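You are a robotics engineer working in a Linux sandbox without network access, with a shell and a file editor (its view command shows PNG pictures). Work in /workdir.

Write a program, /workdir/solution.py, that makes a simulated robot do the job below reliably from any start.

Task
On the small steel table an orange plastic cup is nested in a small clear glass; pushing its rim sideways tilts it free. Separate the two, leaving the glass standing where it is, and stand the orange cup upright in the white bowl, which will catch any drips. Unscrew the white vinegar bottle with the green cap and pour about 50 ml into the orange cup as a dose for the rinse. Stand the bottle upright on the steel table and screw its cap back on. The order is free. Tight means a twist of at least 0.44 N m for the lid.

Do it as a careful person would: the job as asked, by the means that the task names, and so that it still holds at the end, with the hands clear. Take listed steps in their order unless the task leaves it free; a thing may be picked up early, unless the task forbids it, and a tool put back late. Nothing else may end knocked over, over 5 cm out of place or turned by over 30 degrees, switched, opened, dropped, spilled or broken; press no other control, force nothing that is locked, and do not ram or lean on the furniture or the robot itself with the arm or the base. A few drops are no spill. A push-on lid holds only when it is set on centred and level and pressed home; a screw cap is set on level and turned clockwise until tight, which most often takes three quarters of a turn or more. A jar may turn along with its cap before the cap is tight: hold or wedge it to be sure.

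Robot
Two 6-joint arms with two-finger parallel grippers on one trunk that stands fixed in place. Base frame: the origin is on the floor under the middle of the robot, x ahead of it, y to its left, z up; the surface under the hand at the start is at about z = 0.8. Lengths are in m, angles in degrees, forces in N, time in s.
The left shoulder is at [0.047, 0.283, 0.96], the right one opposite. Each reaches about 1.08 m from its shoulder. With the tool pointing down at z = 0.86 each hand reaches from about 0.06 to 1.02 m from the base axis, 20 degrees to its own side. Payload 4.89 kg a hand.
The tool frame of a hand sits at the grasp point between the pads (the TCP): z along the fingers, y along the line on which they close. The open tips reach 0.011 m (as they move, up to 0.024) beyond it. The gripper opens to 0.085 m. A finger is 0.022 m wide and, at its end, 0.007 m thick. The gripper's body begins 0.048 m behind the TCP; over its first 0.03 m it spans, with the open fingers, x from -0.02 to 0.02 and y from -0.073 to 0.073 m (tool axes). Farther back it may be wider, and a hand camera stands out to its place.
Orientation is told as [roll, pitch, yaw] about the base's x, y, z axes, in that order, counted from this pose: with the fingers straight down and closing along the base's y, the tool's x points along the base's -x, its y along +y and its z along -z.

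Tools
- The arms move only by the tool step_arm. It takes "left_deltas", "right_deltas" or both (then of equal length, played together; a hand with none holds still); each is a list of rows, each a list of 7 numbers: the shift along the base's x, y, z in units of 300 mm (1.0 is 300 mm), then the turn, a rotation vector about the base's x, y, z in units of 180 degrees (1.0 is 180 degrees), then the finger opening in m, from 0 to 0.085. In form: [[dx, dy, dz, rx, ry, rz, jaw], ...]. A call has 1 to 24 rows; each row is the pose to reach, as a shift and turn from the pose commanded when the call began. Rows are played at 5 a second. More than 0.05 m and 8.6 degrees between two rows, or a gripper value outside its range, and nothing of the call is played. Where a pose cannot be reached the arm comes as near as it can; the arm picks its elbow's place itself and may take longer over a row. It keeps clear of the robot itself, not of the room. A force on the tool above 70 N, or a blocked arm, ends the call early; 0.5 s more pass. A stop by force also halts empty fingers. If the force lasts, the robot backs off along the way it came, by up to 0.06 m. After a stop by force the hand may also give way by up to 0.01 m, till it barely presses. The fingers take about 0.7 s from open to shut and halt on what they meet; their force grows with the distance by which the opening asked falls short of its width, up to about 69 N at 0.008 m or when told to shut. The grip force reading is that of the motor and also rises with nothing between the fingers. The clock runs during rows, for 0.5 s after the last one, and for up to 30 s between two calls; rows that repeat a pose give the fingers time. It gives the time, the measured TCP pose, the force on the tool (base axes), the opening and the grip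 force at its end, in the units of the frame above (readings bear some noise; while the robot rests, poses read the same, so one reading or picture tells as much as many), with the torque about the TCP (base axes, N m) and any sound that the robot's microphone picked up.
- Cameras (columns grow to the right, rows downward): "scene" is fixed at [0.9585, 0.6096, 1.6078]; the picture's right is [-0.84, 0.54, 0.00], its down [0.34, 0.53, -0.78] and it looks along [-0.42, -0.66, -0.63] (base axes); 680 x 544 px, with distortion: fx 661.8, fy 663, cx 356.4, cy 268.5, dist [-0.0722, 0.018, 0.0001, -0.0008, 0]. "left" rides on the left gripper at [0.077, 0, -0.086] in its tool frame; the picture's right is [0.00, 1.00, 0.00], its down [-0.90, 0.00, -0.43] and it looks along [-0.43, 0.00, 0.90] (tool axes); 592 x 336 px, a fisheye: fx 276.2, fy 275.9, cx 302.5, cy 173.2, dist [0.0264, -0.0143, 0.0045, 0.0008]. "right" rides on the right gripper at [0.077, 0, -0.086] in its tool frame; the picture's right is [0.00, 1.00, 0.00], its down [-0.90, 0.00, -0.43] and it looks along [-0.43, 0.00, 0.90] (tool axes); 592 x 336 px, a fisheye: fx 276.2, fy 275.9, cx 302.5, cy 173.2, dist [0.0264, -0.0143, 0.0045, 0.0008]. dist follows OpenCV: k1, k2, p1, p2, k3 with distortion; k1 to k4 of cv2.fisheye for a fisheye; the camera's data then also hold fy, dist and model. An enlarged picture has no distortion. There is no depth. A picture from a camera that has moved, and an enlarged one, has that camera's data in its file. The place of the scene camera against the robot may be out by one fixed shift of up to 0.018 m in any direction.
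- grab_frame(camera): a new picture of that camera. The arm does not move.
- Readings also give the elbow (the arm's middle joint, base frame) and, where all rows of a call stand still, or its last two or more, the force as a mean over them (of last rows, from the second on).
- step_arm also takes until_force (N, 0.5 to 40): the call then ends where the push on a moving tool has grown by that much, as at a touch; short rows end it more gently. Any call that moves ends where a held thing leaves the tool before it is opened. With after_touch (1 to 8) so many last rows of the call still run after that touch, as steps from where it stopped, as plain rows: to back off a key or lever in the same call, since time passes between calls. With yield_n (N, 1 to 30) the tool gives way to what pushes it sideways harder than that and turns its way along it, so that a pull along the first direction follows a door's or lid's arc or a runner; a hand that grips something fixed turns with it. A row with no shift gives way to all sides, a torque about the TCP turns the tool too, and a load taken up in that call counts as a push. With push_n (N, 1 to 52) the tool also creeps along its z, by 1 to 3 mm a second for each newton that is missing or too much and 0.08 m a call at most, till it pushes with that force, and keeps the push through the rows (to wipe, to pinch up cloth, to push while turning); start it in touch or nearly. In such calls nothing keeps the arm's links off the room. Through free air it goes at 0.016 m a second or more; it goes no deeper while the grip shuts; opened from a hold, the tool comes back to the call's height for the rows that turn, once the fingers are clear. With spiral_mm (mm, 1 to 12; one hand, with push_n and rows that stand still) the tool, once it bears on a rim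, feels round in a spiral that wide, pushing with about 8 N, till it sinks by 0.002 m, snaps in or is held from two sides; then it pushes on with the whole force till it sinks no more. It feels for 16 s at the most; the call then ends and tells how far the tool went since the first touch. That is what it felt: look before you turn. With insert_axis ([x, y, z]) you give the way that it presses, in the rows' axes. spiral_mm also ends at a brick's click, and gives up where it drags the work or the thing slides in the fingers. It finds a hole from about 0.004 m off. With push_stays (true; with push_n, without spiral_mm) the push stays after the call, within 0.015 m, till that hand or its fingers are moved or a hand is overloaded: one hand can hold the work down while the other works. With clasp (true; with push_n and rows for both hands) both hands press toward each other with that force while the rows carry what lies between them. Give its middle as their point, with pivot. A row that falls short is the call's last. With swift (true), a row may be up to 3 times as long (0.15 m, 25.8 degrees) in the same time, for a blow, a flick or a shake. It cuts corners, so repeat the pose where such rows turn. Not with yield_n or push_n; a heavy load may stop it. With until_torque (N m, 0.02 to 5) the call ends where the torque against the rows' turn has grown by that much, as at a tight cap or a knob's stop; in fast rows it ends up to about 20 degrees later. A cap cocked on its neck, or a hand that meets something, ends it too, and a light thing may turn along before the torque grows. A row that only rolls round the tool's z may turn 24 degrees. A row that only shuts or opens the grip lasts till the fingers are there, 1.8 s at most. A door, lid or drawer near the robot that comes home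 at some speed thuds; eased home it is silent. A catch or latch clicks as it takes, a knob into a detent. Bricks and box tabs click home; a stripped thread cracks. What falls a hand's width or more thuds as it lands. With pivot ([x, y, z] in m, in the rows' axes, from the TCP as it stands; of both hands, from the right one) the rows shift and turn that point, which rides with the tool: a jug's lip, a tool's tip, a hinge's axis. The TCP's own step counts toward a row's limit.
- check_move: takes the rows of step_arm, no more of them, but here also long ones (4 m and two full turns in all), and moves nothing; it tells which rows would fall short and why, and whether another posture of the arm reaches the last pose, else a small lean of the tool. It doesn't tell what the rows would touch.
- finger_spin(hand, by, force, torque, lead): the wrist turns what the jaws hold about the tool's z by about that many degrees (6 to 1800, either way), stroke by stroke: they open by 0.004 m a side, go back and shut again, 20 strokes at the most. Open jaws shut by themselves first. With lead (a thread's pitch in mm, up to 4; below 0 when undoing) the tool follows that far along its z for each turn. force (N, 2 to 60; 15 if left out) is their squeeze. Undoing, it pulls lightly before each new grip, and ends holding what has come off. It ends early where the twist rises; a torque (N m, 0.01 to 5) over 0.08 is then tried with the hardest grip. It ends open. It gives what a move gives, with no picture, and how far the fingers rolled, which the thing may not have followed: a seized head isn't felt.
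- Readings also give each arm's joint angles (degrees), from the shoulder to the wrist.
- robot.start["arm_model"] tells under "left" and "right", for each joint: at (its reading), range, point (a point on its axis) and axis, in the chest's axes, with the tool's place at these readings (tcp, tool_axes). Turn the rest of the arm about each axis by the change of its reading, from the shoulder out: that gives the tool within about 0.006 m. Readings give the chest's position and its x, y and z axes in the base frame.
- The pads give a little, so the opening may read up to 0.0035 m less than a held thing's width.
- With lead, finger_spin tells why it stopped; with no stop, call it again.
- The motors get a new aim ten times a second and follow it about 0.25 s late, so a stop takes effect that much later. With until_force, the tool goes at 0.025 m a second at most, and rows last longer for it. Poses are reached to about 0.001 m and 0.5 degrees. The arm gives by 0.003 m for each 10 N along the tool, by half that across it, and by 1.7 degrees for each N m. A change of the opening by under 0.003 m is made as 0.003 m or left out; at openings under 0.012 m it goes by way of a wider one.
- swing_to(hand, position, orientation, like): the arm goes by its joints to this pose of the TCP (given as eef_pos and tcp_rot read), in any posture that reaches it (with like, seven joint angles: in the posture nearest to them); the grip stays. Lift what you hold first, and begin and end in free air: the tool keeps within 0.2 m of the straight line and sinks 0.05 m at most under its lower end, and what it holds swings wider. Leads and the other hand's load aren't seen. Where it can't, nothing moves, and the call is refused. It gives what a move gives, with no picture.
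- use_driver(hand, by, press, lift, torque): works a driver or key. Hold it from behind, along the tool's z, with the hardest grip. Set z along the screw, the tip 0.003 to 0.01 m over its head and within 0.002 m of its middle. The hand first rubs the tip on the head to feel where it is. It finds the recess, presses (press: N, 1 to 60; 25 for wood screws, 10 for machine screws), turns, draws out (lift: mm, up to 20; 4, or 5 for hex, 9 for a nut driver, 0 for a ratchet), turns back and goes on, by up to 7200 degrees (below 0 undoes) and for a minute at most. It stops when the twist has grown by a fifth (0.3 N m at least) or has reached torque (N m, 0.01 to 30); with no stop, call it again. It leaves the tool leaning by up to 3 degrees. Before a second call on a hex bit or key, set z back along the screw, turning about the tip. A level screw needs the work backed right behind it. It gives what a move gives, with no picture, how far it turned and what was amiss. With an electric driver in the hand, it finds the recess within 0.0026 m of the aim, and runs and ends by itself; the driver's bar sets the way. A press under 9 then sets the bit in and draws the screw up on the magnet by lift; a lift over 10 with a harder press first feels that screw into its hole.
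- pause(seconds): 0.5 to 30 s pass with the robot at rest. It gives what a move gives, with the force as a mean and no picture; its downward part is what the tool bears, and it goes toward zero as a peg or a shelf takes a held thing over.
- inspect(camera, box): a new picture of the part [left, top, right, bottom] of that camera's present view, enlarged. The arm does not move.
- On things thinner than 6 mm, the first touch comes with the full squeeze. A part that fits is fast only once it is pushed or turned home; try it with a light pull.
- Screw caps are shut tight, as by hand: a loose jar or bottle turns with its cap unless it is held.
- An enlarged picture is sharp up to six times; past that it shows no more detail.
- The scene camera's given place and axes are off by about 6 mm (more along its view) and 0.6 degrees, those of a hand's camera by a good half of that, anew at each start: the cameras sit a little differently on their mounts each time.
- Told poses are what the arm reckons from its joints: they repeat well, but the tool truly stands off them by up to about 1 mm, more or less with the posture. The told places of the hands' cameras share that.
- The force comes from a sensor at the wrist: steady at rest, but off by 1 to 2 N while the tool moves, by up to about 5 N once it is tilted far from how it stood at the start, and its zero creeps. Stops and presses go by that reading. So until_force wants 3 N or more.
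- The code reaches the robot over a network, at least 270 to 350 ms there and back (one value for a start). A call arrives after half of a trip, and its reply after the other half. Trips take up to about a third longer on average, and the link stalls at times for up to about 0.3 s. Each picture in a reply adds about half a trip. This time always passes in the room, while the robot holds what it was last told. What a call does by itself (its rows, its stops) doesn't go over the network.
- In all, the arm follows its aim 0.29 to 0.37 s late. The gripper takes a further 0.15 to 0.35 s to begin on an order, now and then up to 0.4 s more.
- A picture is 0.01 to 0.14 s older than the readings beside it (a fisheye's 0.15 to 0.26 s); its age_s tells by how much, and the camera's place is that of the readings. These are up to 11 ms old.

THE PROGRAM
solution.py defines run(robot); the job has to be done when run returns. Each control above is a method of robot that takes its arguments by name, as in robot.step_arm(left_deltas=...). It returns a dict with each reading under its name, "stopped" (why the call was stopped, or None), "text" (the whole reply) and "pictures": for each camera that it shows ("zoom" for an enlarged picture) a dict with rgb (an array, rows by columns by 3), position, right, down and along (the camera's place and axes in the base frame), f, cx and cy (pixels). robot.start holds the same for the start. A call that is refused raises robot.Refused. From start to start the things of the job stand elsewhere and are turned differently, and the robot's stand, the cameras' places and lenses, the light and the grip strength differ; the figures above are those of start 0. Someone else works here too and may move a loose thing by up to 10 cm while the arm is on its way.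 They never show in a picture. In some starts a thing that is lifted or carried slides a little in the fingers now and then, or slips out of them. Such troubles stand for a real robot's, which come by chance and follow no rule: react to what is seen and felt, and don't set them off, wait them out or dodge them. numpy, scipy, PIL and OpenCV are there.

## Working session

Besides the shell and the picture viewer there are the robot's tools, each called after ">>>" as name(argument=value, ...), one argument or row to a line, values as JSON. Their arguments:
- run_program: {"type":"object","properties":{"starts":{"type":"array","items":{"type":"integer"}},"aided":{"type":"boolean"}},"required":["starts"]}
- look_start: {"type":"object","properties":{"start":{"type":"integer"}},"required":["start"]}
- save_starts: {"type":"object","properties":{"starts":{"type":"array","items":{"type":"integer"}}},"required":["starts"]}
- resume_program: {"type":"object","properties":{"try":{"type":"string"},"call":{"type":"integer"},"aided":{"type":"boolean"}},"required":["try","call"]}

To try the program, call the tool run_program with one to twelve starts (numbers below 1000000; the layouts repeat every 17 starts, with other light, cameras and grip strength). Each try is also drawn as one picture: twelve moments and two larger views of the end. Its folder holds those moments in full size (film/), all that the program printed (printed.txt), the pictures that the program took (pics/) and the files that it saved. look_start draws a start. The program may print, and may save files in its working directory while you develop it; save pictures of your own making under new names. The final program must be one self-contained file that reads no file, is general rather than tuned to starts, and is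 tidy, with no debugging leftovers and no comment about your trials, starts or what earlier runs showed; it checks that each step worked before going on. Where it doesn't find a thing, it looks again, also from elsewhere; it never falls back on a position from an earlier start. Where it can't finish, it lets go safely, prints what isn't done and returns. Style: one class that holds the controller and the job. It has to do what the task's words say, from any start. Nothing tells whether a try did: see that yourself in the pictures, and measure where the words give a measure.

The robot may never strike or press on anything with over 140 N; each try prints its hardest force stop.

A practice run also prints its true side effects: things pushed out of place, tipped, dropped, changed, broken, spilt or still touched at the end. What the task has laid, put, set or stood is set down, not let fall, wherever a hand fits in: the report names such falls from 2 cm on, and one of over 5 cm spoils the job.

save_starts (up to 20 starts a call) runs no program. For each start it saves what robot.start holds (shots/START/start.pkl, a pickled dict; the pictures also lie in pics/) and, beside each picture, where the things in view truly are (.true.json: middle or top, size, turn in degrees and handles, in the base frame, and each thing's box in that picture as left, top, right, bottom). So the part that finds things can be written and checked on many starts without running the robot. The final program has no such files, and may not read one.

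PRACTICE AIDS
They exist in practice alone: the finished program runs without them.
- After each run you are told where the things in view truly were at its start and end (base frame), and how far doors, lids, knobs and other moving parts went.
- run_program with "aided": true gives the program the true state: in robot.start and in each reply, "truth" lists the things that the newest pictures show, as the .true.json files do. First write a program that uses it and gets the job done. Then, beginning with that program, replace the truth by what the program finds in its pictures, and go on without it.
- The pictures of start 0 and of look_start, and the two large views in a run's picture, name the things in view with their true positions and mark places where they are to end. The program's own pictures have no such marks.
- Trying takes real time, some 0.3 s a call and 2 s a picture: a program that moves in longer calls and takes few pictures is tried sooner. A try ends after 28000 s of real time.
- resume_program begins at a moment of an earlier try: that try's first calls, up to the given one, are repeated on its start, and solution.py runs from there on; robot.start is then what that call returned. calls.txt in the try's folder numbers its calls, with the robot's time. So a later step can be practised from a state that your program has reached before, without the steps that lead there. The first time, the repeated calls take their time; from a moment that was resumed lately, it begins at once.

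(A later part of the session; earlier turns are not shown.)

View /workdir/m0.png

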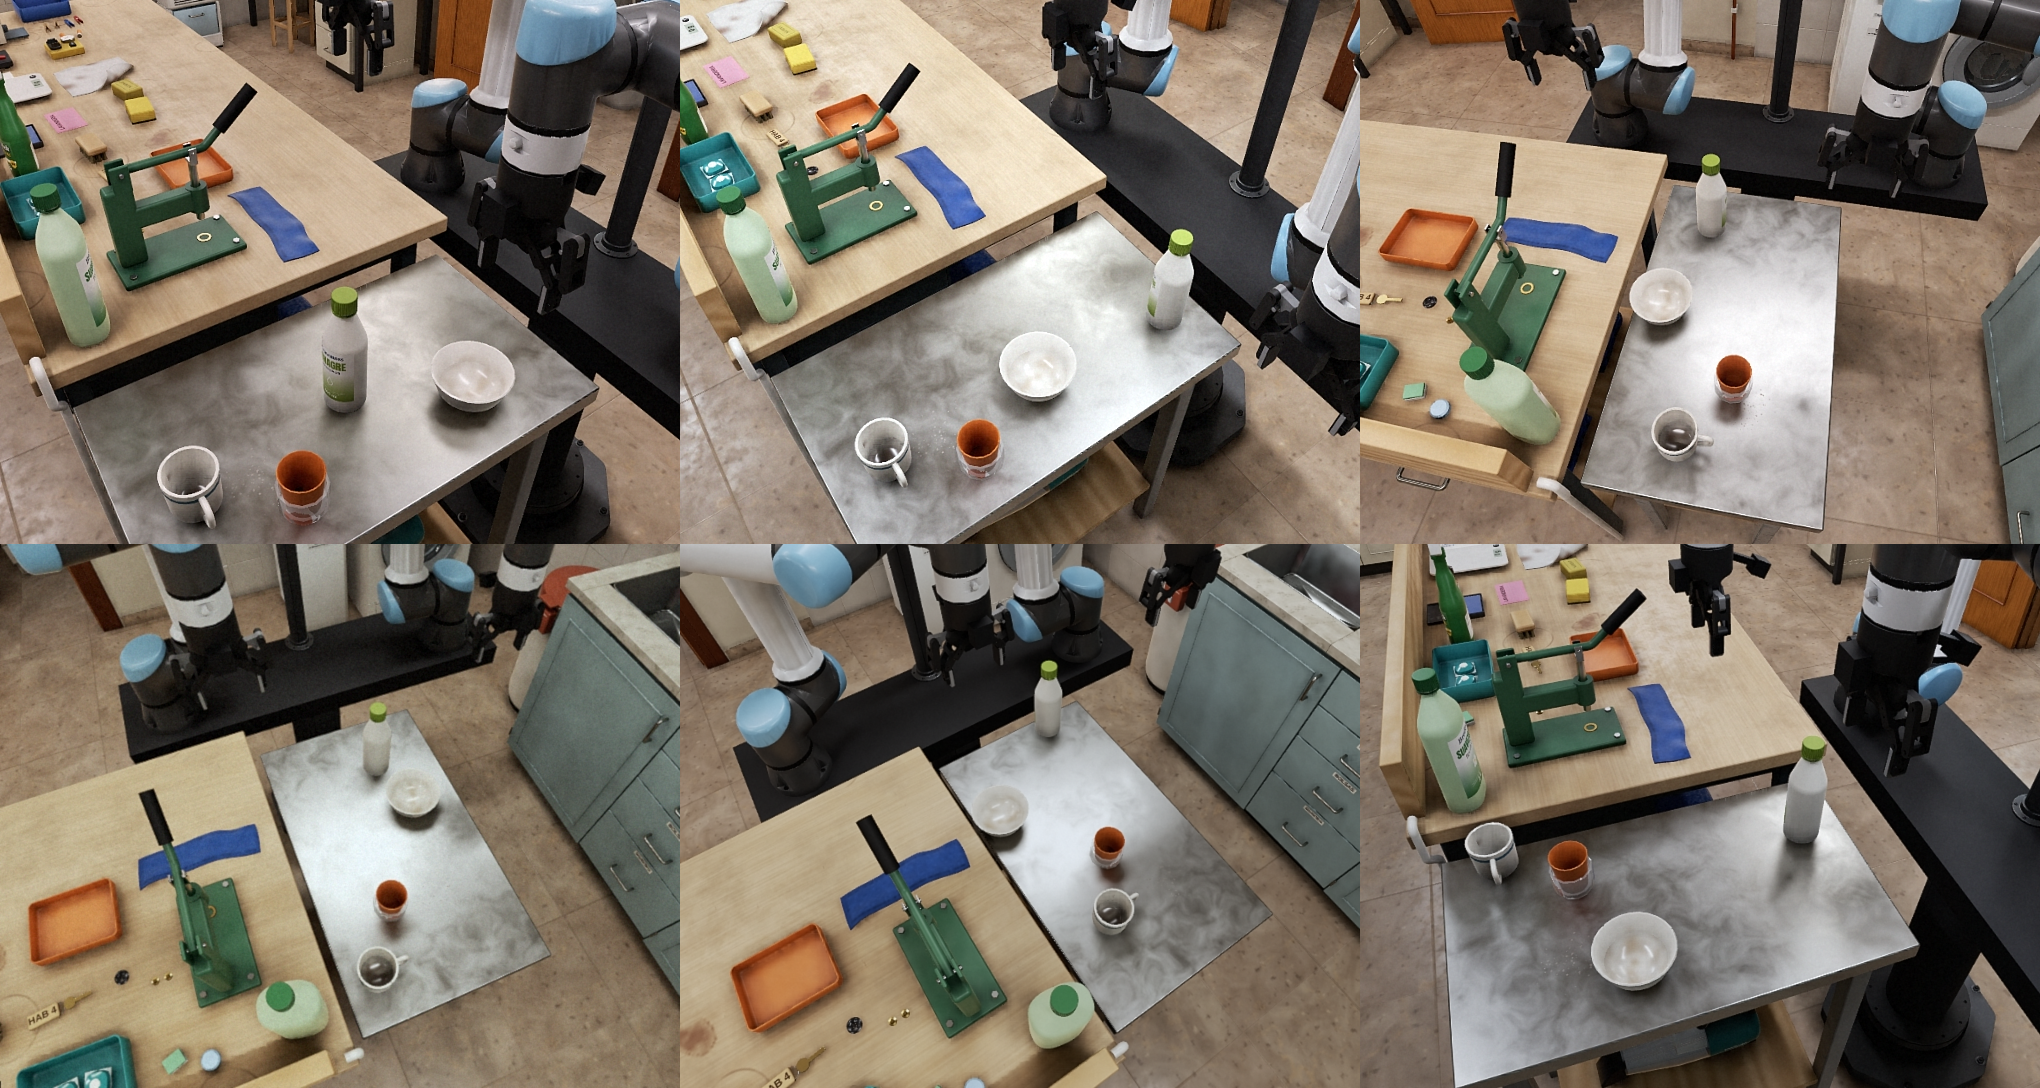

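View /workdir/m1.png

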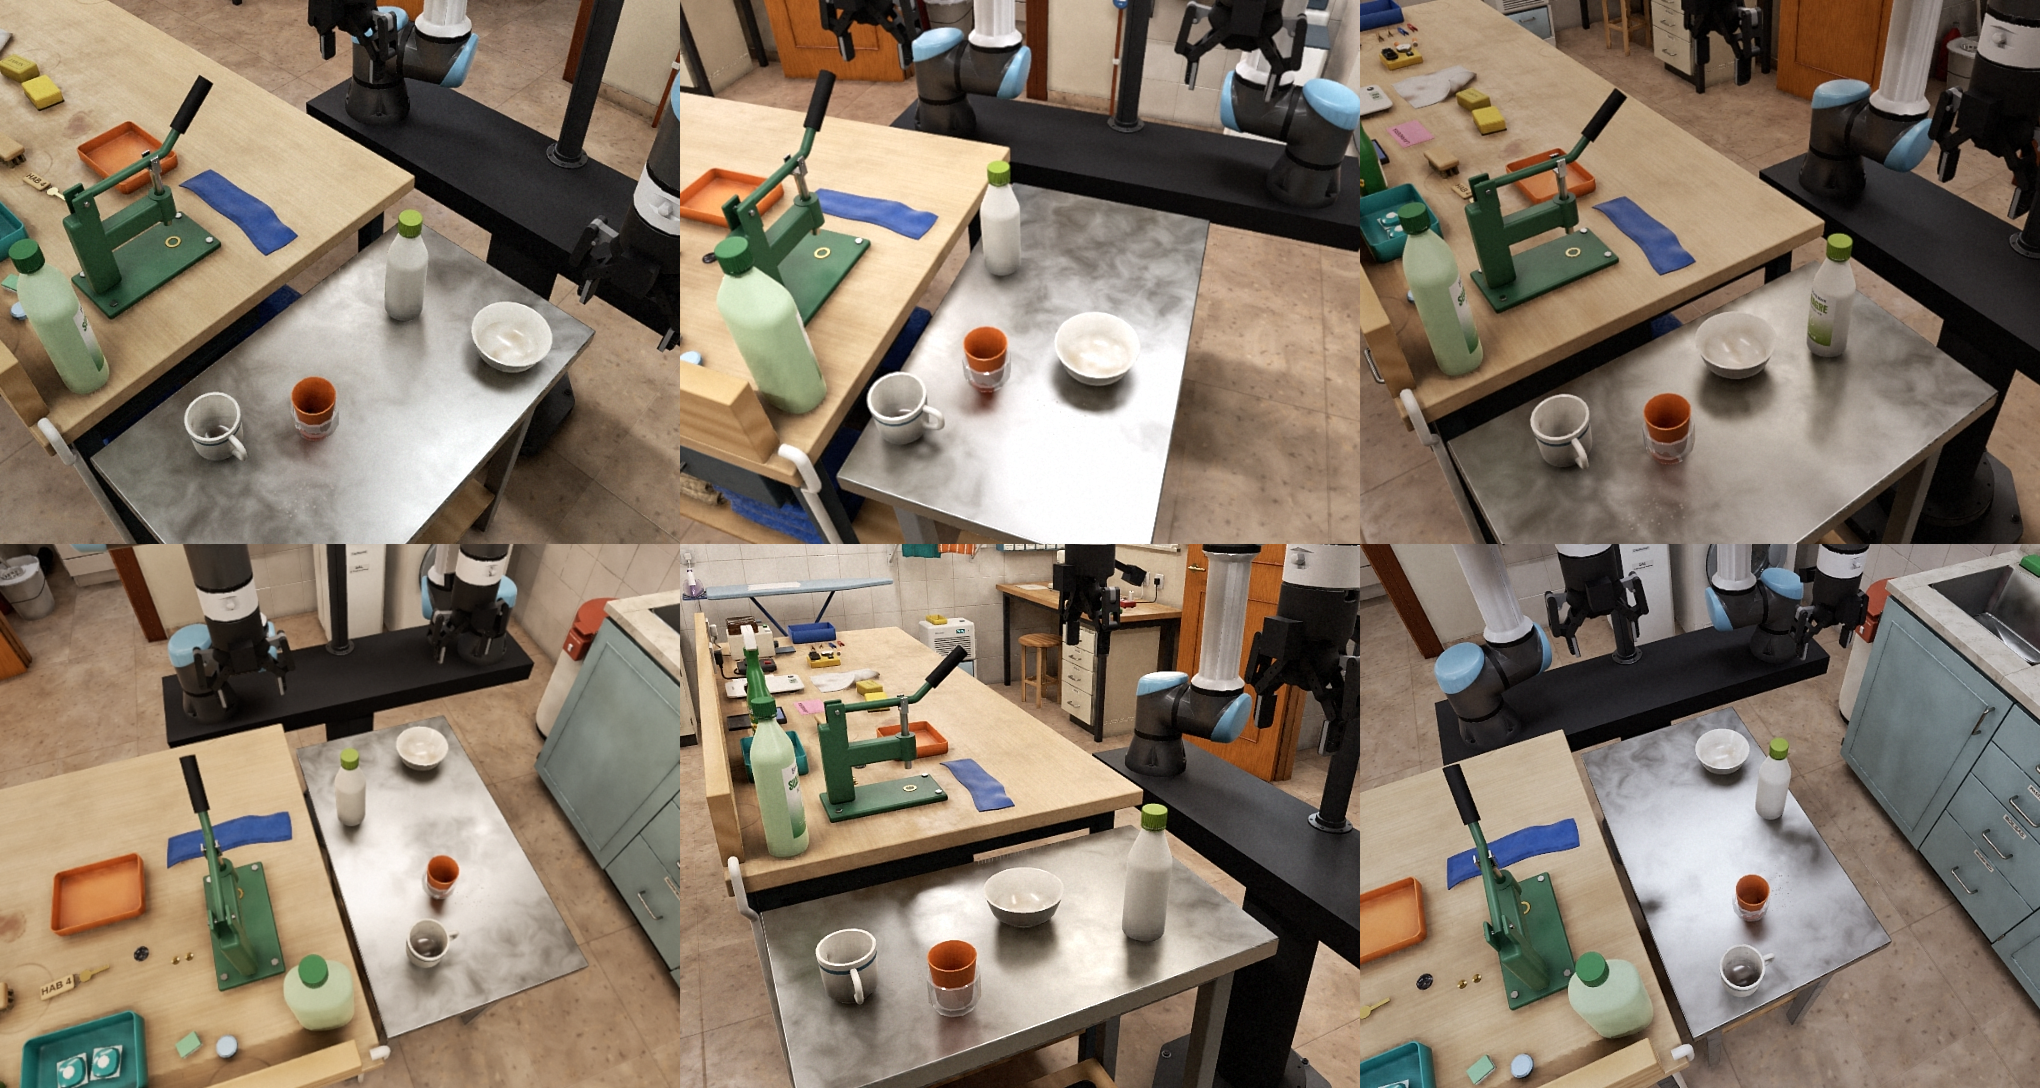

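View /workdir/m2.png

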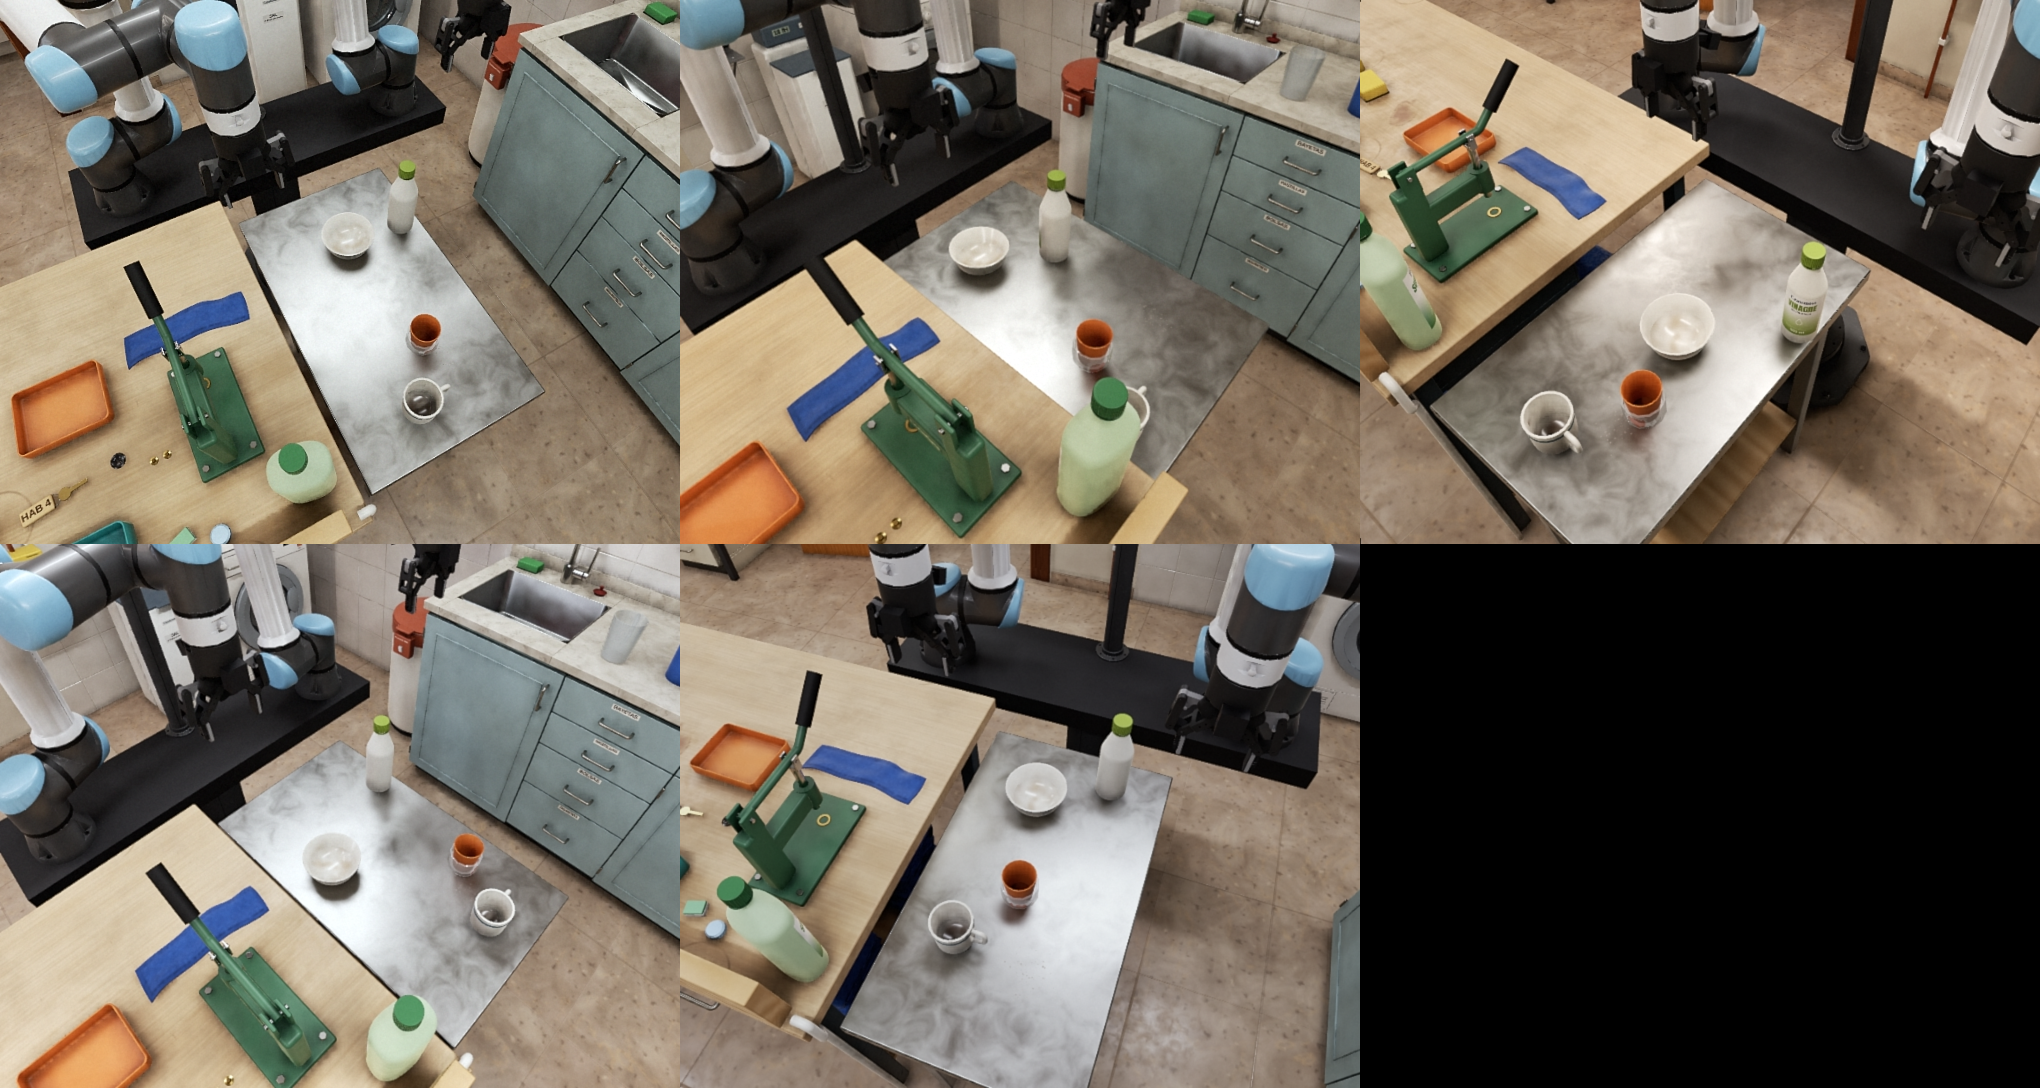

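```bash
cd /workdir; cat > solution.py <<'E'
import numpy as np
def run(robot):
    for t in robot.start.get('truth',[]): print(t)
    r=robot.inspect(camera='scene',box=[255,435,350,535]); print(r['text']); print({k:v for k,v in r['pictures']['zoom'].items() if k!='rgb'}, r['pictures']['zoom']['rgb'].shape)
    r=robot.inspect(camera='scene',box=[280,280,410,420]); print(r['text'])
    r=robot.inspect(camera='scene',box=[420,325,530,425]); print(r['text'])
    r=robot.step_arm(left_deltas=[[0.1*i,-0.03*i,-0.04*i,0,0,0,0.085] for i in range(1,9)]); print(r['text']); print(r.keys(), r['pictures'].keys())
    r=robot.grab_frame(camera='left'); print(r['text'])
    r=robot.inspect(camera='left',box=[230,100,370,240]); print(r['text']); print({k:v for k,v in r['pictures']['zoom'].items() if k!='rgb'}, r['pictures']['zoom']['rgb'].shape)
    for i in range(4):
        r=robot.pause(seconds=2); print(r['text'])
    r=robot.check_move(left_deltas=[[0,0,0,0.5,0,0,0.085],[3,0,0,0.5,0,0,0.085]]); print(r)
E
```

```text
(no output)
```

>>> run_program(
  starts=[0],
  aided=true,
)

```text
start 0: the program ran to its end; ended at 17 s after 11 calls; force stops 0; side effects: none; picture: runs/002_start0/film.png
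truly, at the start (base frame, m): dosing cup middle [0.74, 0.16, 0.843], turned 90.0 degrees; breakfast bowl middle [0.426, 0.132, 0.827], turned -150.0 degrees; cleaning vinegar bottle middle [0.593, 0.033, 0.904], turned 105.0 degrees; ware table top [0.6, 0.03, 0.8], turned 90.0 degrees; lid middle [0.593, 0.033, 1.0], turned 105.0 degrees; stud press lever middle [0.599, -0.38, 1.089], turned to -0.0 degrees (shut 0.0, open 19.0); press ram middle [0.64, -0.38, 0.991], slid to -0.0 (shut 0.0, open 0.042); small glass middle [0.74, 0.16, 0.825], turned 90.0 degrees; apron strap middle [0.498, -0.375, 0.862], its own corners [[0.536, -0.509, 0.861], [0.544, -0.249, 0.861], [0.473, -0.243, 0.861], [0.464, -0.501, 0.862]], 100% lying open
truly, at the end (base frame, m): dosing cup middle [0.74, 0.16, 0.843], turned 90.0 degrees; breakfast bowl middle [0.426, 0.132, 0.827], turned -150.0 degrees; cleaning vinegar bottle middle [0.593, 0.033, 0.904], turned 105.0 degrees; ware table top [0.6, 0.03, 0.8], turned 90.0 degrees; lid middle [0.593, 0.033, 1.0], turned 105.0 degrees; small glass middle [0.74, 0.16, 0.825], turned 90.0 degrees; breakfast cup middle [0.86, 0.095, 0.838], turned 90.0 degrees; stud press lever middle [0.599, -0.38, 1.089], turned to -0.0 degrees (shut 0.0, open 19.0); press ram middle [0.64, -0.38, 0.991], slid to -0.0 (shut 0.0, open 0.042); apron strap middle [0.498, -0.375, 0.862], its own corners [[0.536, -0.509, 0.861], [0.544, -0.249, 0.861], [0.473, -0.243, 0.861], [0.464, -0.501, 0.862]], 100% lying open
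truly, parts that move: stud press lever turns from 0 (shut) to 19 (open) degrees: -0 at the start, -0 to -0 on the way, -0 at the end; press ram slides from 0 (shut) to 42 (open) mm: -0 at the start, -0 to -0 on the way, -0 at the end
.4, 32.1, 0.0, 62.3, 94.5, 90.0, 9.5]
left_elbow: [0.2809, 0.376, 1.3199]
right_eef_pos: [0.4437, -0.1664, 1.2463]
right_tcp_rot: [0.0, 0.1, 0.0]
right_contact_force: [-0.6, -0.3, -0.3]
right_mean force: [-0.66, -0.36, -0.26]
right_ft_torque: [0.03, -0.07, 0.03]
right_width: 0.0851
right_finger_force: 0.1
right_joint angles: [16.5, -5.1, 0.0, 79.5, 74.4, 90.0, 16.5]
right_elbow: [0.022, -0.424, 1.3831]
chest position: [0.0, -0.0, 0.9599]
chest axes: [[1.0, 0.0, 0.0], [0.0, 1.0, 0.0], [0.0, 0.0, 1.0]]
{'stopped': None, 'text': "left hand would fall short: row 1, 2 (row 1: the arm would meet the robot's body; short by 0.0 m and 19.0 degrees; no clear posture reaches the last pose from here)", 'left hand would fall short': "row 1, 2 (row 1: the arm would meet the robot's body; short by 0.0 m and 19.0 degrees; no clear posture reaches the last pose from here)", 'truth': [{'name': 'dosing cup', 'centre': [0.74, 0.16, 0.843], 'size': [0.064, 0.061, 0.07], 'yaw': 90.0, 'tilt': 0, 'foot_top_z': [0.808, 0.878]}, {'name': 'breakfast bowl', 'centre': [0.426, 0.132, 0.827], 'size': [0.128, 0.128, 0.053], 'yaw': -150.0, 'tilt': 0, 'foot_top_z': [0.8, 0.853]}, {'name': 'cleaning vinegar bottle', 'centre': [0.593, 0.033, 0.904], 'size': [0.066, 0.066, 0.208], 'yaw': 105.0, 'tilt': 0, 'foot_top_z': [0.8, 1.008]}, {'name': 'ware table', 'top': [0.6, 0.03, 0.8], 'size': [0.38, 0.68], 'yaw': 90.0}, {'name': 'lid', 'centre': [0.593, 0.033, 1.0], 'size': [0.036, 0.036, 0.022], 'yaw': 105.0, 'tilt': 0, 'foot_top_z': [0.989, 1.011]}, {'name': 'small glass', 'centre':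 [0.74, 0.16, 0.825], 'size': [0.072, 0.068, 0.05], 'yaw': 90.0, 'tilt': 0, 'foot_top_z': [0.8, 0.85]}, {'name': 'breakfast cup', 'centre': [0.86, 0.095, 0.838], 'size': [0.106, 0.074, 0.075], 'yaw': 90.0, 'tilt': 0, 'foot_top_z': [0.8, 0.875]}, {'name': 'stud press lever', 'centre': [0.599, -0.38, 1.089], 'handles': [[0.55, -0.38, 1.11]], 'moves': 'turns', 'axis': [0.0, -1.0, 0.0], 'pivot': [0.765, -0.38, 1.055], 'now': -0.0, 'shut_open': [0.0, 19.0]}, {'name': 'press ram', 'centre': [0.64, -0.38, 0.991], 'moves': 'slides', 'axis': [0.0, 0.0, -1.0], 'now': -0.0, 'shut_open': [0.0, 0.042]}, {'name': 'apron strap', 'centre': [0.498, -0.375, 0.862], 'corners': [[0.464, -0.501, 0.862], [0.536, -0.509, 0.861], [0.544, -0.249, 0.861], [0.473, -0.243, 0.861]], 'top_z': 0.868, 'own_corners': [[0.536, -0.509, 0.861], [0.544, -0.249, 0.861], [0.473, -0.243, 0.861], [0.464, -0.501, 0.862]], 'lies_open': 1.0}], 'pictures': {}}
```

```bash
cd /workdir; ls -R runs/002_start0; cat runs/002_start0/calls.txt; grep -v -e chest -e elbow runs/002_start0/printed.txt | cut -c1-420 | head -130
```

```text
runs/002_start0:
calls.txt
film
film.png
pics
printed.txt
solution.py

runs/002_start0/film:
00_0s.png
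01_0s.png
02_8s.png
03_8s.png
04_8s.png
05_8s.png
06_13s.png
07_13s.png
08_13s.png
09_13s.png
10_17s.png
11_17s.png

runs/002_start0/pics:
000_left.json
000_left.png
000_right.json
000_right.png
000_scene.json
000_scene.png
001_zoom.json
001_zoom.png
002_zoom.json
002_zoom.png
003_zoom.json
003_zoom.png
005_left.json
005_left.png
006_zoom.json
006_zoom.png
1 0.2 s inspect
2 0.7 s inspect
3 1.2 s inspect
4 3.9 s step_arm
5 4.2 s grab_frame
6 4.7 s inspect
7 7.7 s pause
8 10.5 s pause
9 13.3 s pause
10 16.2 s pause
11 16.5 s check_move
{'name': 'dosing cup', 'centre': [0.74, 0.16, 0.843], 'size': [0.064, 0.061, 0.07], 'yaw': 90.0, 'tilt': 0, 'foot_top_z': [0.808, 0.878]}
{'name': 'breakfast bowl', 'centre': [0.426, 0.132, 0.827], 'size': [0.128, 0.128, 0.053], 'yaw': -150.0, 'tilt': 0, 'foot_top_z': [0.8, 0.853]}
{'name': 'cleaning vinegar bottle', 'centre': [0.593, 0.033, 0.904], 'size': [0.066, 0.066, 0.208], 'yaw': 105.0, 'tilt': 0, 'foot_top_z': [0.8, 1.008]}
{'name': 'ware table', 'top': [0.6, 0.03, 0.8], 'size': [0.38, 0.68], 'yaw': 90.0}
{'name': 'lid', 'centre': [0.593, 0.033, 1.0], 'size': [0.036, 0.036, 0.022], 'yaw': 105.0, 'tilt': 0, 'foot_top_z': [0.989, 1.011]}
{'name': 'stud press lever', 'centre': [0.599, -0.38, 1.089], 'handles': [[0.55, -0.38, 1.11]], 'moves': 'turns', 'axis': [0.0, -1.0, 0.0], 'pivot': [0.765, -0.38, 1.055], 'now': -0.0, 'shut_open': [0.0, 19.0]}
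{'name': 'press ram', 'centre': [0.64, -0.38, 0.991], 'moves': 'slides', 'axis': [0.0, 0.0, -1.0], 'now': -0.0, 'shut_open': [0.0, 0.042]}
{'name': 'small glass', 'centre': [0.74, 0.16, 0.825], 'size': [0.072, 0.068, 0.05], 'yaw': 90.0, 'tilt': 0, 'foot_top_z': [0.8, 0.85]}
{'name': 'apron strap', 'centre': [0.498, -0.375, 0.862], 'corners': [[0.464, -0.501, 0.862], [0.536, -0.509, 0.861], [0.544, -0.249, 0.861], [0.473, -0.243, 0.861]], 'top_z': 0.868, 'own_corners': [[0.536, -0.509, 0.861], [0.544, -0.249, 0.861], [0.473, -0.243, 0.861], [0.464, -0.501, 0.862]], 'lies_open': 1.0}
5.32 times; it has an f, cx and cy of its own
{'position': array([0.9585, 0.6096, 1.6078]), 'right': array([-0.8437,  0.5368,  0.    ]), 'down': array([ 0.3361,  0.5282, -0.7798]), 'along': array([-0.4186, -0.6579, -0.626 ]), 'f': 3522.7, 'cx': 629.9, 'cy': -888.8, 'age_s': 0.045} (545, 680, 3)
3.88 times; it has an f, cx and cy of its own
5.39 times; it has an f, cx and cy of its own
time: 3.9
left_eef_pos: [0.7453, 0.1699, 1.0486]
left_tcp_rot: [0.1, 0.0, 0.0]
left_contact_force: [-0.8, -0.6, 0.0]
left_ft_torque: [0.08, -0.11, 0.0]
left_width: 0.0851
left_finger_force: 0.0
left_joint angles: [9.5, 32.2, 0.0, 62.0, 94.1, 90.1, 9.5]
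right_eef_pos: [0.4434, -0.1665, 1.2464]
right_tcp_rot: [0.0, 0.0, 0.0]
right_contact_force: [-0.9, -0.4, -0.2]
right_ft_torque: [0.04, -0.12, 0.02]
right_width: 0.0851
right_finger_force: 0.0
right_joint angles: [16.5, -5.1, 0.0, 79.5, 74.4, 90.0, 16.5]
left joints allow a turn about the tool's z of: [180.0, -160.0]
taken
4.05 times; it has an f, cx and cy of its own
{'position': array([0.6686, 0.1704, 1.1349]), 'right': array([-2.5e-03,  1.0e+00,  9.0e-04]), 'down': array([0.9023, 0.0018, 0.4312]), 'along': array([ 0.4312,  0.0018, -0.9023]), 'f': 1117.7, 'cx': 306.9, 'cy': 309.8, 'age_s': 0.206} (592, 592, 3)
time: 7.7
left_eef_pos: [0.7451, 0.1704, 1.0484]
left_tcp_rot: [0.0, -0.1, 0.0]
left_contact_force: [-0.4, -0.8, -0.2]
left_mean force: [-0.52, -0.71, -0.38]
left_ft_torque: [0.14, -0.07, 0.01]
left_width: 0.0851
left_finger_force: 0.0
left_joint angles: [9.4, 32.1, 0.0, 62.3, 94.5, 90.0, 9.5]
right_eef_pos: [0.4436, -0.1664, 1.2463]
right_tcp_rot: [0.0, 0.1, 0.0]
right_contact_force: [-0.6, -0.5, -0.3]
right_mean force: [-0.64, -0.37, -0.22]
right_ft_torque: [0.05, -0.07, 0.03]
right_width: 0.0851
right_finger_force: 0.1
right_joint angles: [16.5, -5.1, 0.0, 79.5, 74.4, 90.0, 16.5]
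time: 10.5
left_eef_pos: [0.7451, 0.1704, 1.0484]
left_tcp_rot: [0.0, -0.1, 0.0]
left_contact_force: [-0.4, -0.8, -0.3]
left_mean force: [-0.52, -0.71, -0.37]
left_ft_torque: [0.12, -0.06, 0.01]
left_width: 0.0851
left_finger_force: 0.0
left_joint angles: [9.4, 32.1, 0.0, 62.3, 94.5, 90.0, 9.5]
right_eef_pos: [0.4437, -0.1664, 1.2463]
right_tcp_rot: [0.0, 0.1, 0.0]
right_contact_force: [-0.6, -0.5, -0.3]
right_mean force: [-0.63, -0.35, -0.24]
right_ft_torque: [0.06, -0.06, 0.03]
right_width: 0.0851
right_finger_force: 0.1
right_joint angles: [16.5, -5.1, 0.0, 79.5, 74.4, 90.0, 16.5]
time: 13.3
left_eef_pos: [0.7451, 0.1704, 1.0484]
left_tcp_rot: [0.0, -0.1, 0.0]
left_contact_force: [-0.4, -0.8, -0.2]
left_mean force: [-0.5, -0.68, -0.37]
left_ft_torque: [0.13, -0.06, 0.01]
left_width: 0.0851
left_finger_force: 0.0
left_joint angles: [9.4, 32.1, 0.0, 62.3, 94.5, 90.0, 9.5]
right_eef_pos: [0.4437, -0.1664, 1.2463]
right_tcp_rot: [0.0, 0.1, 0.0]
right_contact_force: [-0.5, -0.4, -0.2]
right_mean force: [-0.63, -0.38, -0.24]
right_ft_torque: [0.04, -0.05, 0.03]
right_width: 0.0851
right_finger_force: 0.1
right_joint angles: [16.5, -5.1, 0.0, 79.5, 74.4, 90.0, 16.5]
time: 16.2
left_eef_pos: [0.7451, 0.1704, 1.0484]
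left_tcp_rot: [0.0, -0.1, 0.0]
left_contact_force: [-0.5, -0.9, -0.3]
left_mean force: [-0.52, -0.68, -0.36]
left_ft_torque: [0.13, -0.07, 0.02]
left_width: 0.0851
left_finger_force: 0.1
left_joint angles: [9.4, 32.1, 0.0, 62.3, 94.5, 90.0, 9.5]
right_eef_pos: [0.4437, -0.1664, 1.2463]
right_tcp_rot: [0.0, 0.1, 0.0]
right_contact_force: [-0.6, -0.3, -0.3]
right_mean force: [-0.66, -0.36, -0.26]
right_ft_torque: [0.03, -0.07, 0.03]
right_width: 0.0851
right_finger_force: 0.1
right_joint angles: [16.5, -5.1, 0.0, 79.5, 74.4, 90.0, 16.5]
{'stopped': None, 'text': "left hand would fall short: row 1, 2 (row 1: the arm would meet the robot's body; short by 0.0 m and 19.0 degrees; no clear posture reaches the last pose from here)", 'left hand would fall short': "row 1, 2 (row 1: the arm would meet the robot's body; short by 0.0 m and 19.0 degrees; no clear posture reaches the last pose from here)", 'truth': [{'name': 'dosing cup', 'centre': [0.74, 0.16, 
```

```bash
cd /workdir; cat > mont.py <<'E'
import sys
from PIL import Image, ImageDraw
def mont(out,files,cols=3,w=None):
    ims=[Image.open(f).convert('RGB') for f in files]
    if w: ims=[i.resize((w,int(i.height*w/i.width))) for i in ims]
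    W=max(i.width for i in ims);H=max(i.height for i in ims)
    rows=(len(ims)+cols-1)//cols
    m=Image.new('RGB',(W*min(cols,len(ims)),H*rows))
    for k,i in enumerate(ims):
        ImageDraw.Draw(i).text((3,3),'/'.join(files[k].split('/')[-3::2]),fill=(255,0,0))
        m.paste(i,((k%cols)*W,(k//cols)*H))
    m.save(out)
if __name__=='__main__':
    mont(sys.argv[1],sys.argv[4:],int(sys.argv[2]),int(sys.argv[3]))
E
python3 mont.py m.png 3 0 runs/002_start0/pics/00[1-6]*.png runs/002_start0/film/11*; head -12 runs/002_start0/solution.py >/dev/null; grep -n -A3 dict_keys runs/002_start0/printed.txt | cut -c1-900
```

```text
34:dict_keys(['stopped', 'text', 'time', 'left_eef_pos', 'left_tcp_rot', 'left_contact_force', 'left_ft_torque', 'left_width', 'left_finger_force', 'left_joint angles', 'left_elbow', 'right_eef_pos', 'right_tcp_rot', 'right_contact_force', 'right_ft_torque', 'right_width', 'right_finger_force', 'right_joint angles', 'right_elbow', "left joints allow a turn about the tool's z of", 'chest position', 'chest axes', 'truth', 'pictures']) dict_keys([])
35-taken
36-4.05 times; it has an f, cx and cy of its own
37-{'position': array([0.6686, 0.1704, 1.1349]), 'right': array([-2.5e-03,  1.0e+00,  9.0e-04]), 'down': array([0.9023, 0.0018, 0.4312]), 'along': array([ 0.4312,  0.0018, -0.9023]), 'f': 1117.7, 'cx': 306.9, 'cy': 309.8, 'age_s': 0.206} (592, 592, 3)
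```

View /workdir/m.png

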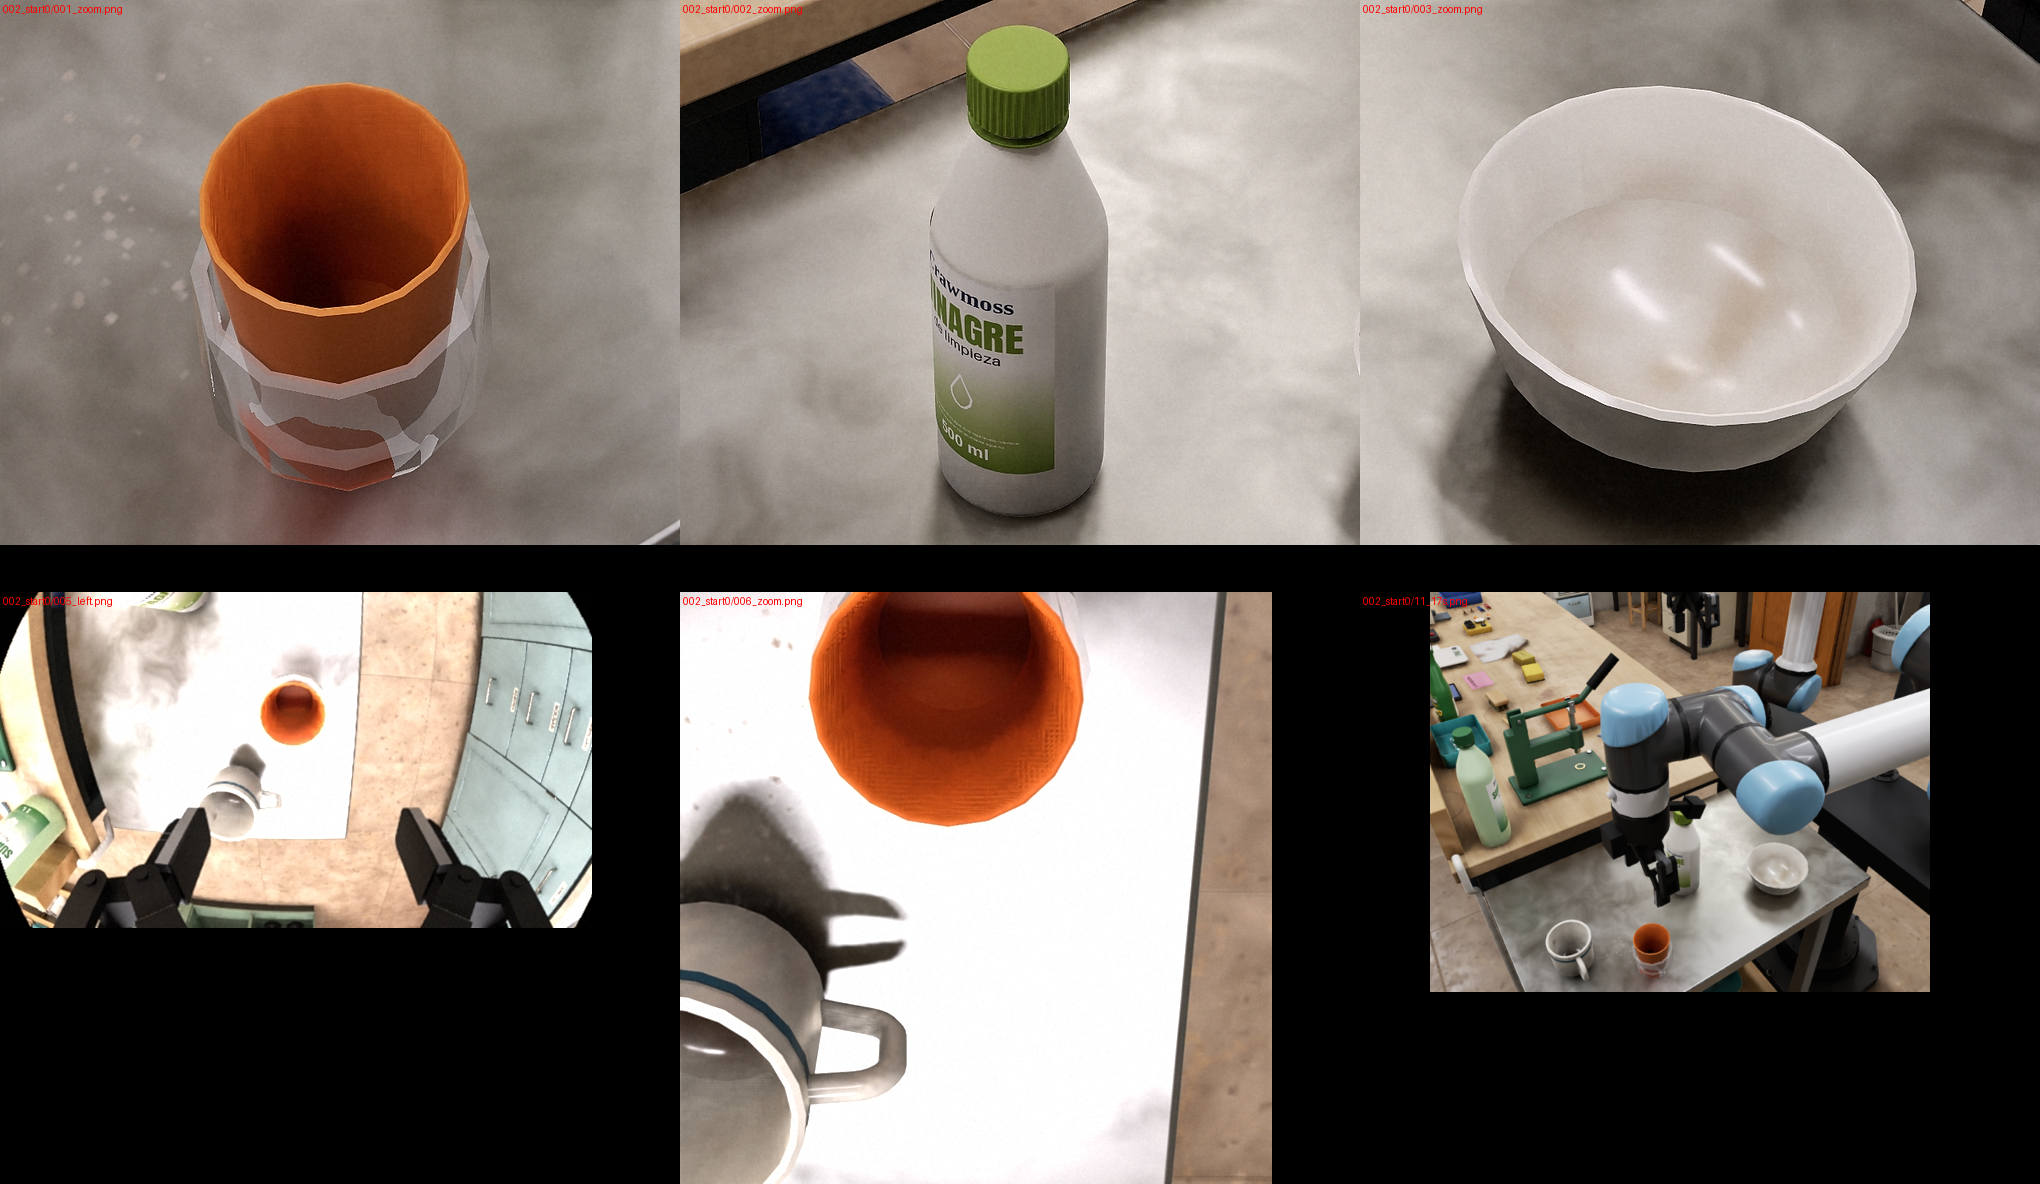

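```bash
mkdir -p /workdir/dev; cd /workdir; cat > dev/base.py <<'E'
import numpy as np, cv2
from scipy.spatial.transform import Rotation as Rot
np.set_printoptions(precision=4,suppress=True,linewidth=200)
R0=np.diag([-1.,1,-1])
def rv(axis,deg):
    a=np.array(axis,float); return Rot.from_rotvec(a/np.linalg.norm(a)*np.radians(deg)).as_matrix()
def down(yaw): return rv([0,0,1],yaw)@R0
def side(az,pitch=0,camup=True):
    z=np.array([np.cos(np.radians(az))*np.cos(np.radians(pitch)),np.sin(np.radians(az))*np.cos(np.radians(pitch)),-np.sin(np.radians(pitch))])
    x=np.array([0,0,1.])-z*z[2]; x/=np.linalg.norm(x)
    if not camup: x=-x
    return np.c_[x,np.cross(z,x),z]
def rpy(R): return list(Rot.from_matrix(R@R0.T).as_euler('xyz',degrees=True))
class B:
    def __init__(s,robot):
        s.rb=robot; s.r=robot.start; s.jaw={h:(0.085 if s.r[h+'_width']>0.083 else 0.0) for h in('left','right')}
        s.truth={}; s.upd(s.r)
    def upd(s,r):
        if 'left_eef_pos' in r: s.r=r
        for t in r.get('truth',[]): s.truth[t['name']]=t
        if r.get('stopped'): print('  STOPPED',r['stopped'])
        return r
    def T(s,n): return np.array(s.truth[n]['centre'])
    def pose(s,h): return np.array(s.r[h+'_eef_pos']), Rot.from_euler('xyz',s.r[h+'_tcp_rot'],degrees=True).as_matrix()@R0
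    def go(s,h,p=None,R=None,jaw=None,v=0.04,w=7,hold=0,n=1,**kw):
        p0,Ra=s.pose(h)
        p=p0 if p is None else np.array(p,float); R=Ra if R is None else R
        if jaw is not None: s.jaw[h]=jaw
        d=p-p0; r=Rot.from_matrix(R@Ra.T).as_rotvec()
        n=max(n,int(np.ceil(max(np.linalg.norm(d)/v,np.degrees(np.linalg.norm(r))/w))))
        done=0
        while done<n:
            k=min(24-hold,n-done)
            rows=[[*(d*i/n/0.3),*(r*i/n/np.pi),s.jaw[h]] for i in range(1,k+1)]
            done+=k
            if done==n: rows+=[rows[-1]]*hold
            x=s.upd(s.rb.step_arm(**{h+'_deltas':[[float(a) for a in q] for q in rows]},**kw))
            if x['stopped']: break
        return x
    def by(s,h,d,**kw): return s.go(h,s.pose(h)[0]+np.array(d),**kw)
    def grip(s,h,w): return s.go(h,jaw=w,hold=1)
    def weigh(s,h,t=1.5):
        r=s.upd(s.rb.pause(seconds=t)); return np.array(r[h+'_mean force'])
    def show(s,h,tag=''):
        r=s.r; print(tag,'t',r['time'],h,r[h+'_eef_pos'],r[h+'_tcp_rot'],'F',r.get(h+'_mean force',r[h+'_contact_force']),'T',r[h+'_ft_torque'],'w',r[h+'_width'],r[h+'_finger_force'],[ (k,v) for k,v in r.items() if not k.startswith(('left','right','chest')) and k not in('text','time','truth','pictures','stopped')])
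    def tell(s,*names):
        for n in names:
            t=s.truth[n]; print('    ',n,t['centre'],'yaw',t['yaw'],'tilt',t['tilt'],{k:v for k,v in t.items() if k not in('name','centre','yaw','tilt','size','box')})
    def zoom(s,p,size=0.08,cam='scene'):
        c=s.rb.start['pictures']['scene'] if cam=='scene' and 'scene' in s.rb.start['pictures'] else s.rb.grab_frame(camera=cam)['pictures'][cam]
        d=np.array(p)-c['position']; z=d@c['along']; u=c['cx']+c['f']*(d@c['right'])/z; v=c['cy']+c['f']*(d@c['down'])/z; k=size*c['f']/z
        H,W=c['rgb'].shape[:2]
        return s.upd(s.rb.inspect(camera=cam,box=[int(max(0,u-k)),int(max(0,v-k)),int(min(W,u+k)),int(min(H,v+k))]))
    def swing(s,h,p,R,like=None):
        kw={} if like is None else {'like':[float(a) for a in like]}
        return s.upd(s.rb.swing_to(hand=h,position=[float(a) for a in p],orientation=[float(a) for a in rpy(R)],**kw))
E
cat > dev/e1.py <<'E'
def run(robot):
    b=B(robot); h='left'; CUP='dosing cup'; GL='small glass'
    c=b.T(CUP)
    b.go(h,[c[0],c[1],1.1],down(0))
    b.go(h,[c[0],c[1],0.95],down(57.5+0)); b.zoom([c[0],c[1],1.03],0.13)
    b.go(h,[c[0],c[1],0.95],down(-32.5)); b.zoom([c[0],c[1],1.03],0.13)
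    b.go(h,[c[0],c[1],0.95],down(0))
    b.go(h,[c[0],c[1],0.875],v=0.02); b.weigh(h); b.show(h,'around')
    b.zoom(c+[0,0,0.02])
    for w in(0.066,0.062,0.059,0.056):
        b.grip(h,w); b.weigh(h,0.5); b.show(h,f'grip {w}')
    b.zoom(c+[0,0,0.02]); b.tell(CUP,GL)
    b.by(h,[0,0,0.008],v=0.004); b.weigh(h); b.show(h,'lift'); b.zoom(c+[0,0,0.02]); b.tell(CUP,GL)
    b.by(h,[0,0,-0.008],v=0.004); b.weigh(h); b.show(h,'down')
    p0,Ra=b.pose(h)
    for i in range(1,6):
        b.go(h,p0+[0,0.002*i,-0.001],rv([1,0,0],-2*i)@Ra,hold=3); b.show(h,f'tilt {i}')
    b.zoom(c+[0,0,0.02]); b.tell(CUP,GL)
    b.go(h,p0,Ra,v=0.003,w=3,hold=3); b.show(h,'back')
    b.by(h,[0,0,0.008],v=0.004); b.weigh(h); b.show(h,'lift'); b.zoom(c+[0,0,0.02]); b.tell(CUP,GL)
E
cat dev/base.py dev/e1.py > solution.py
```

```text
(no output)
```

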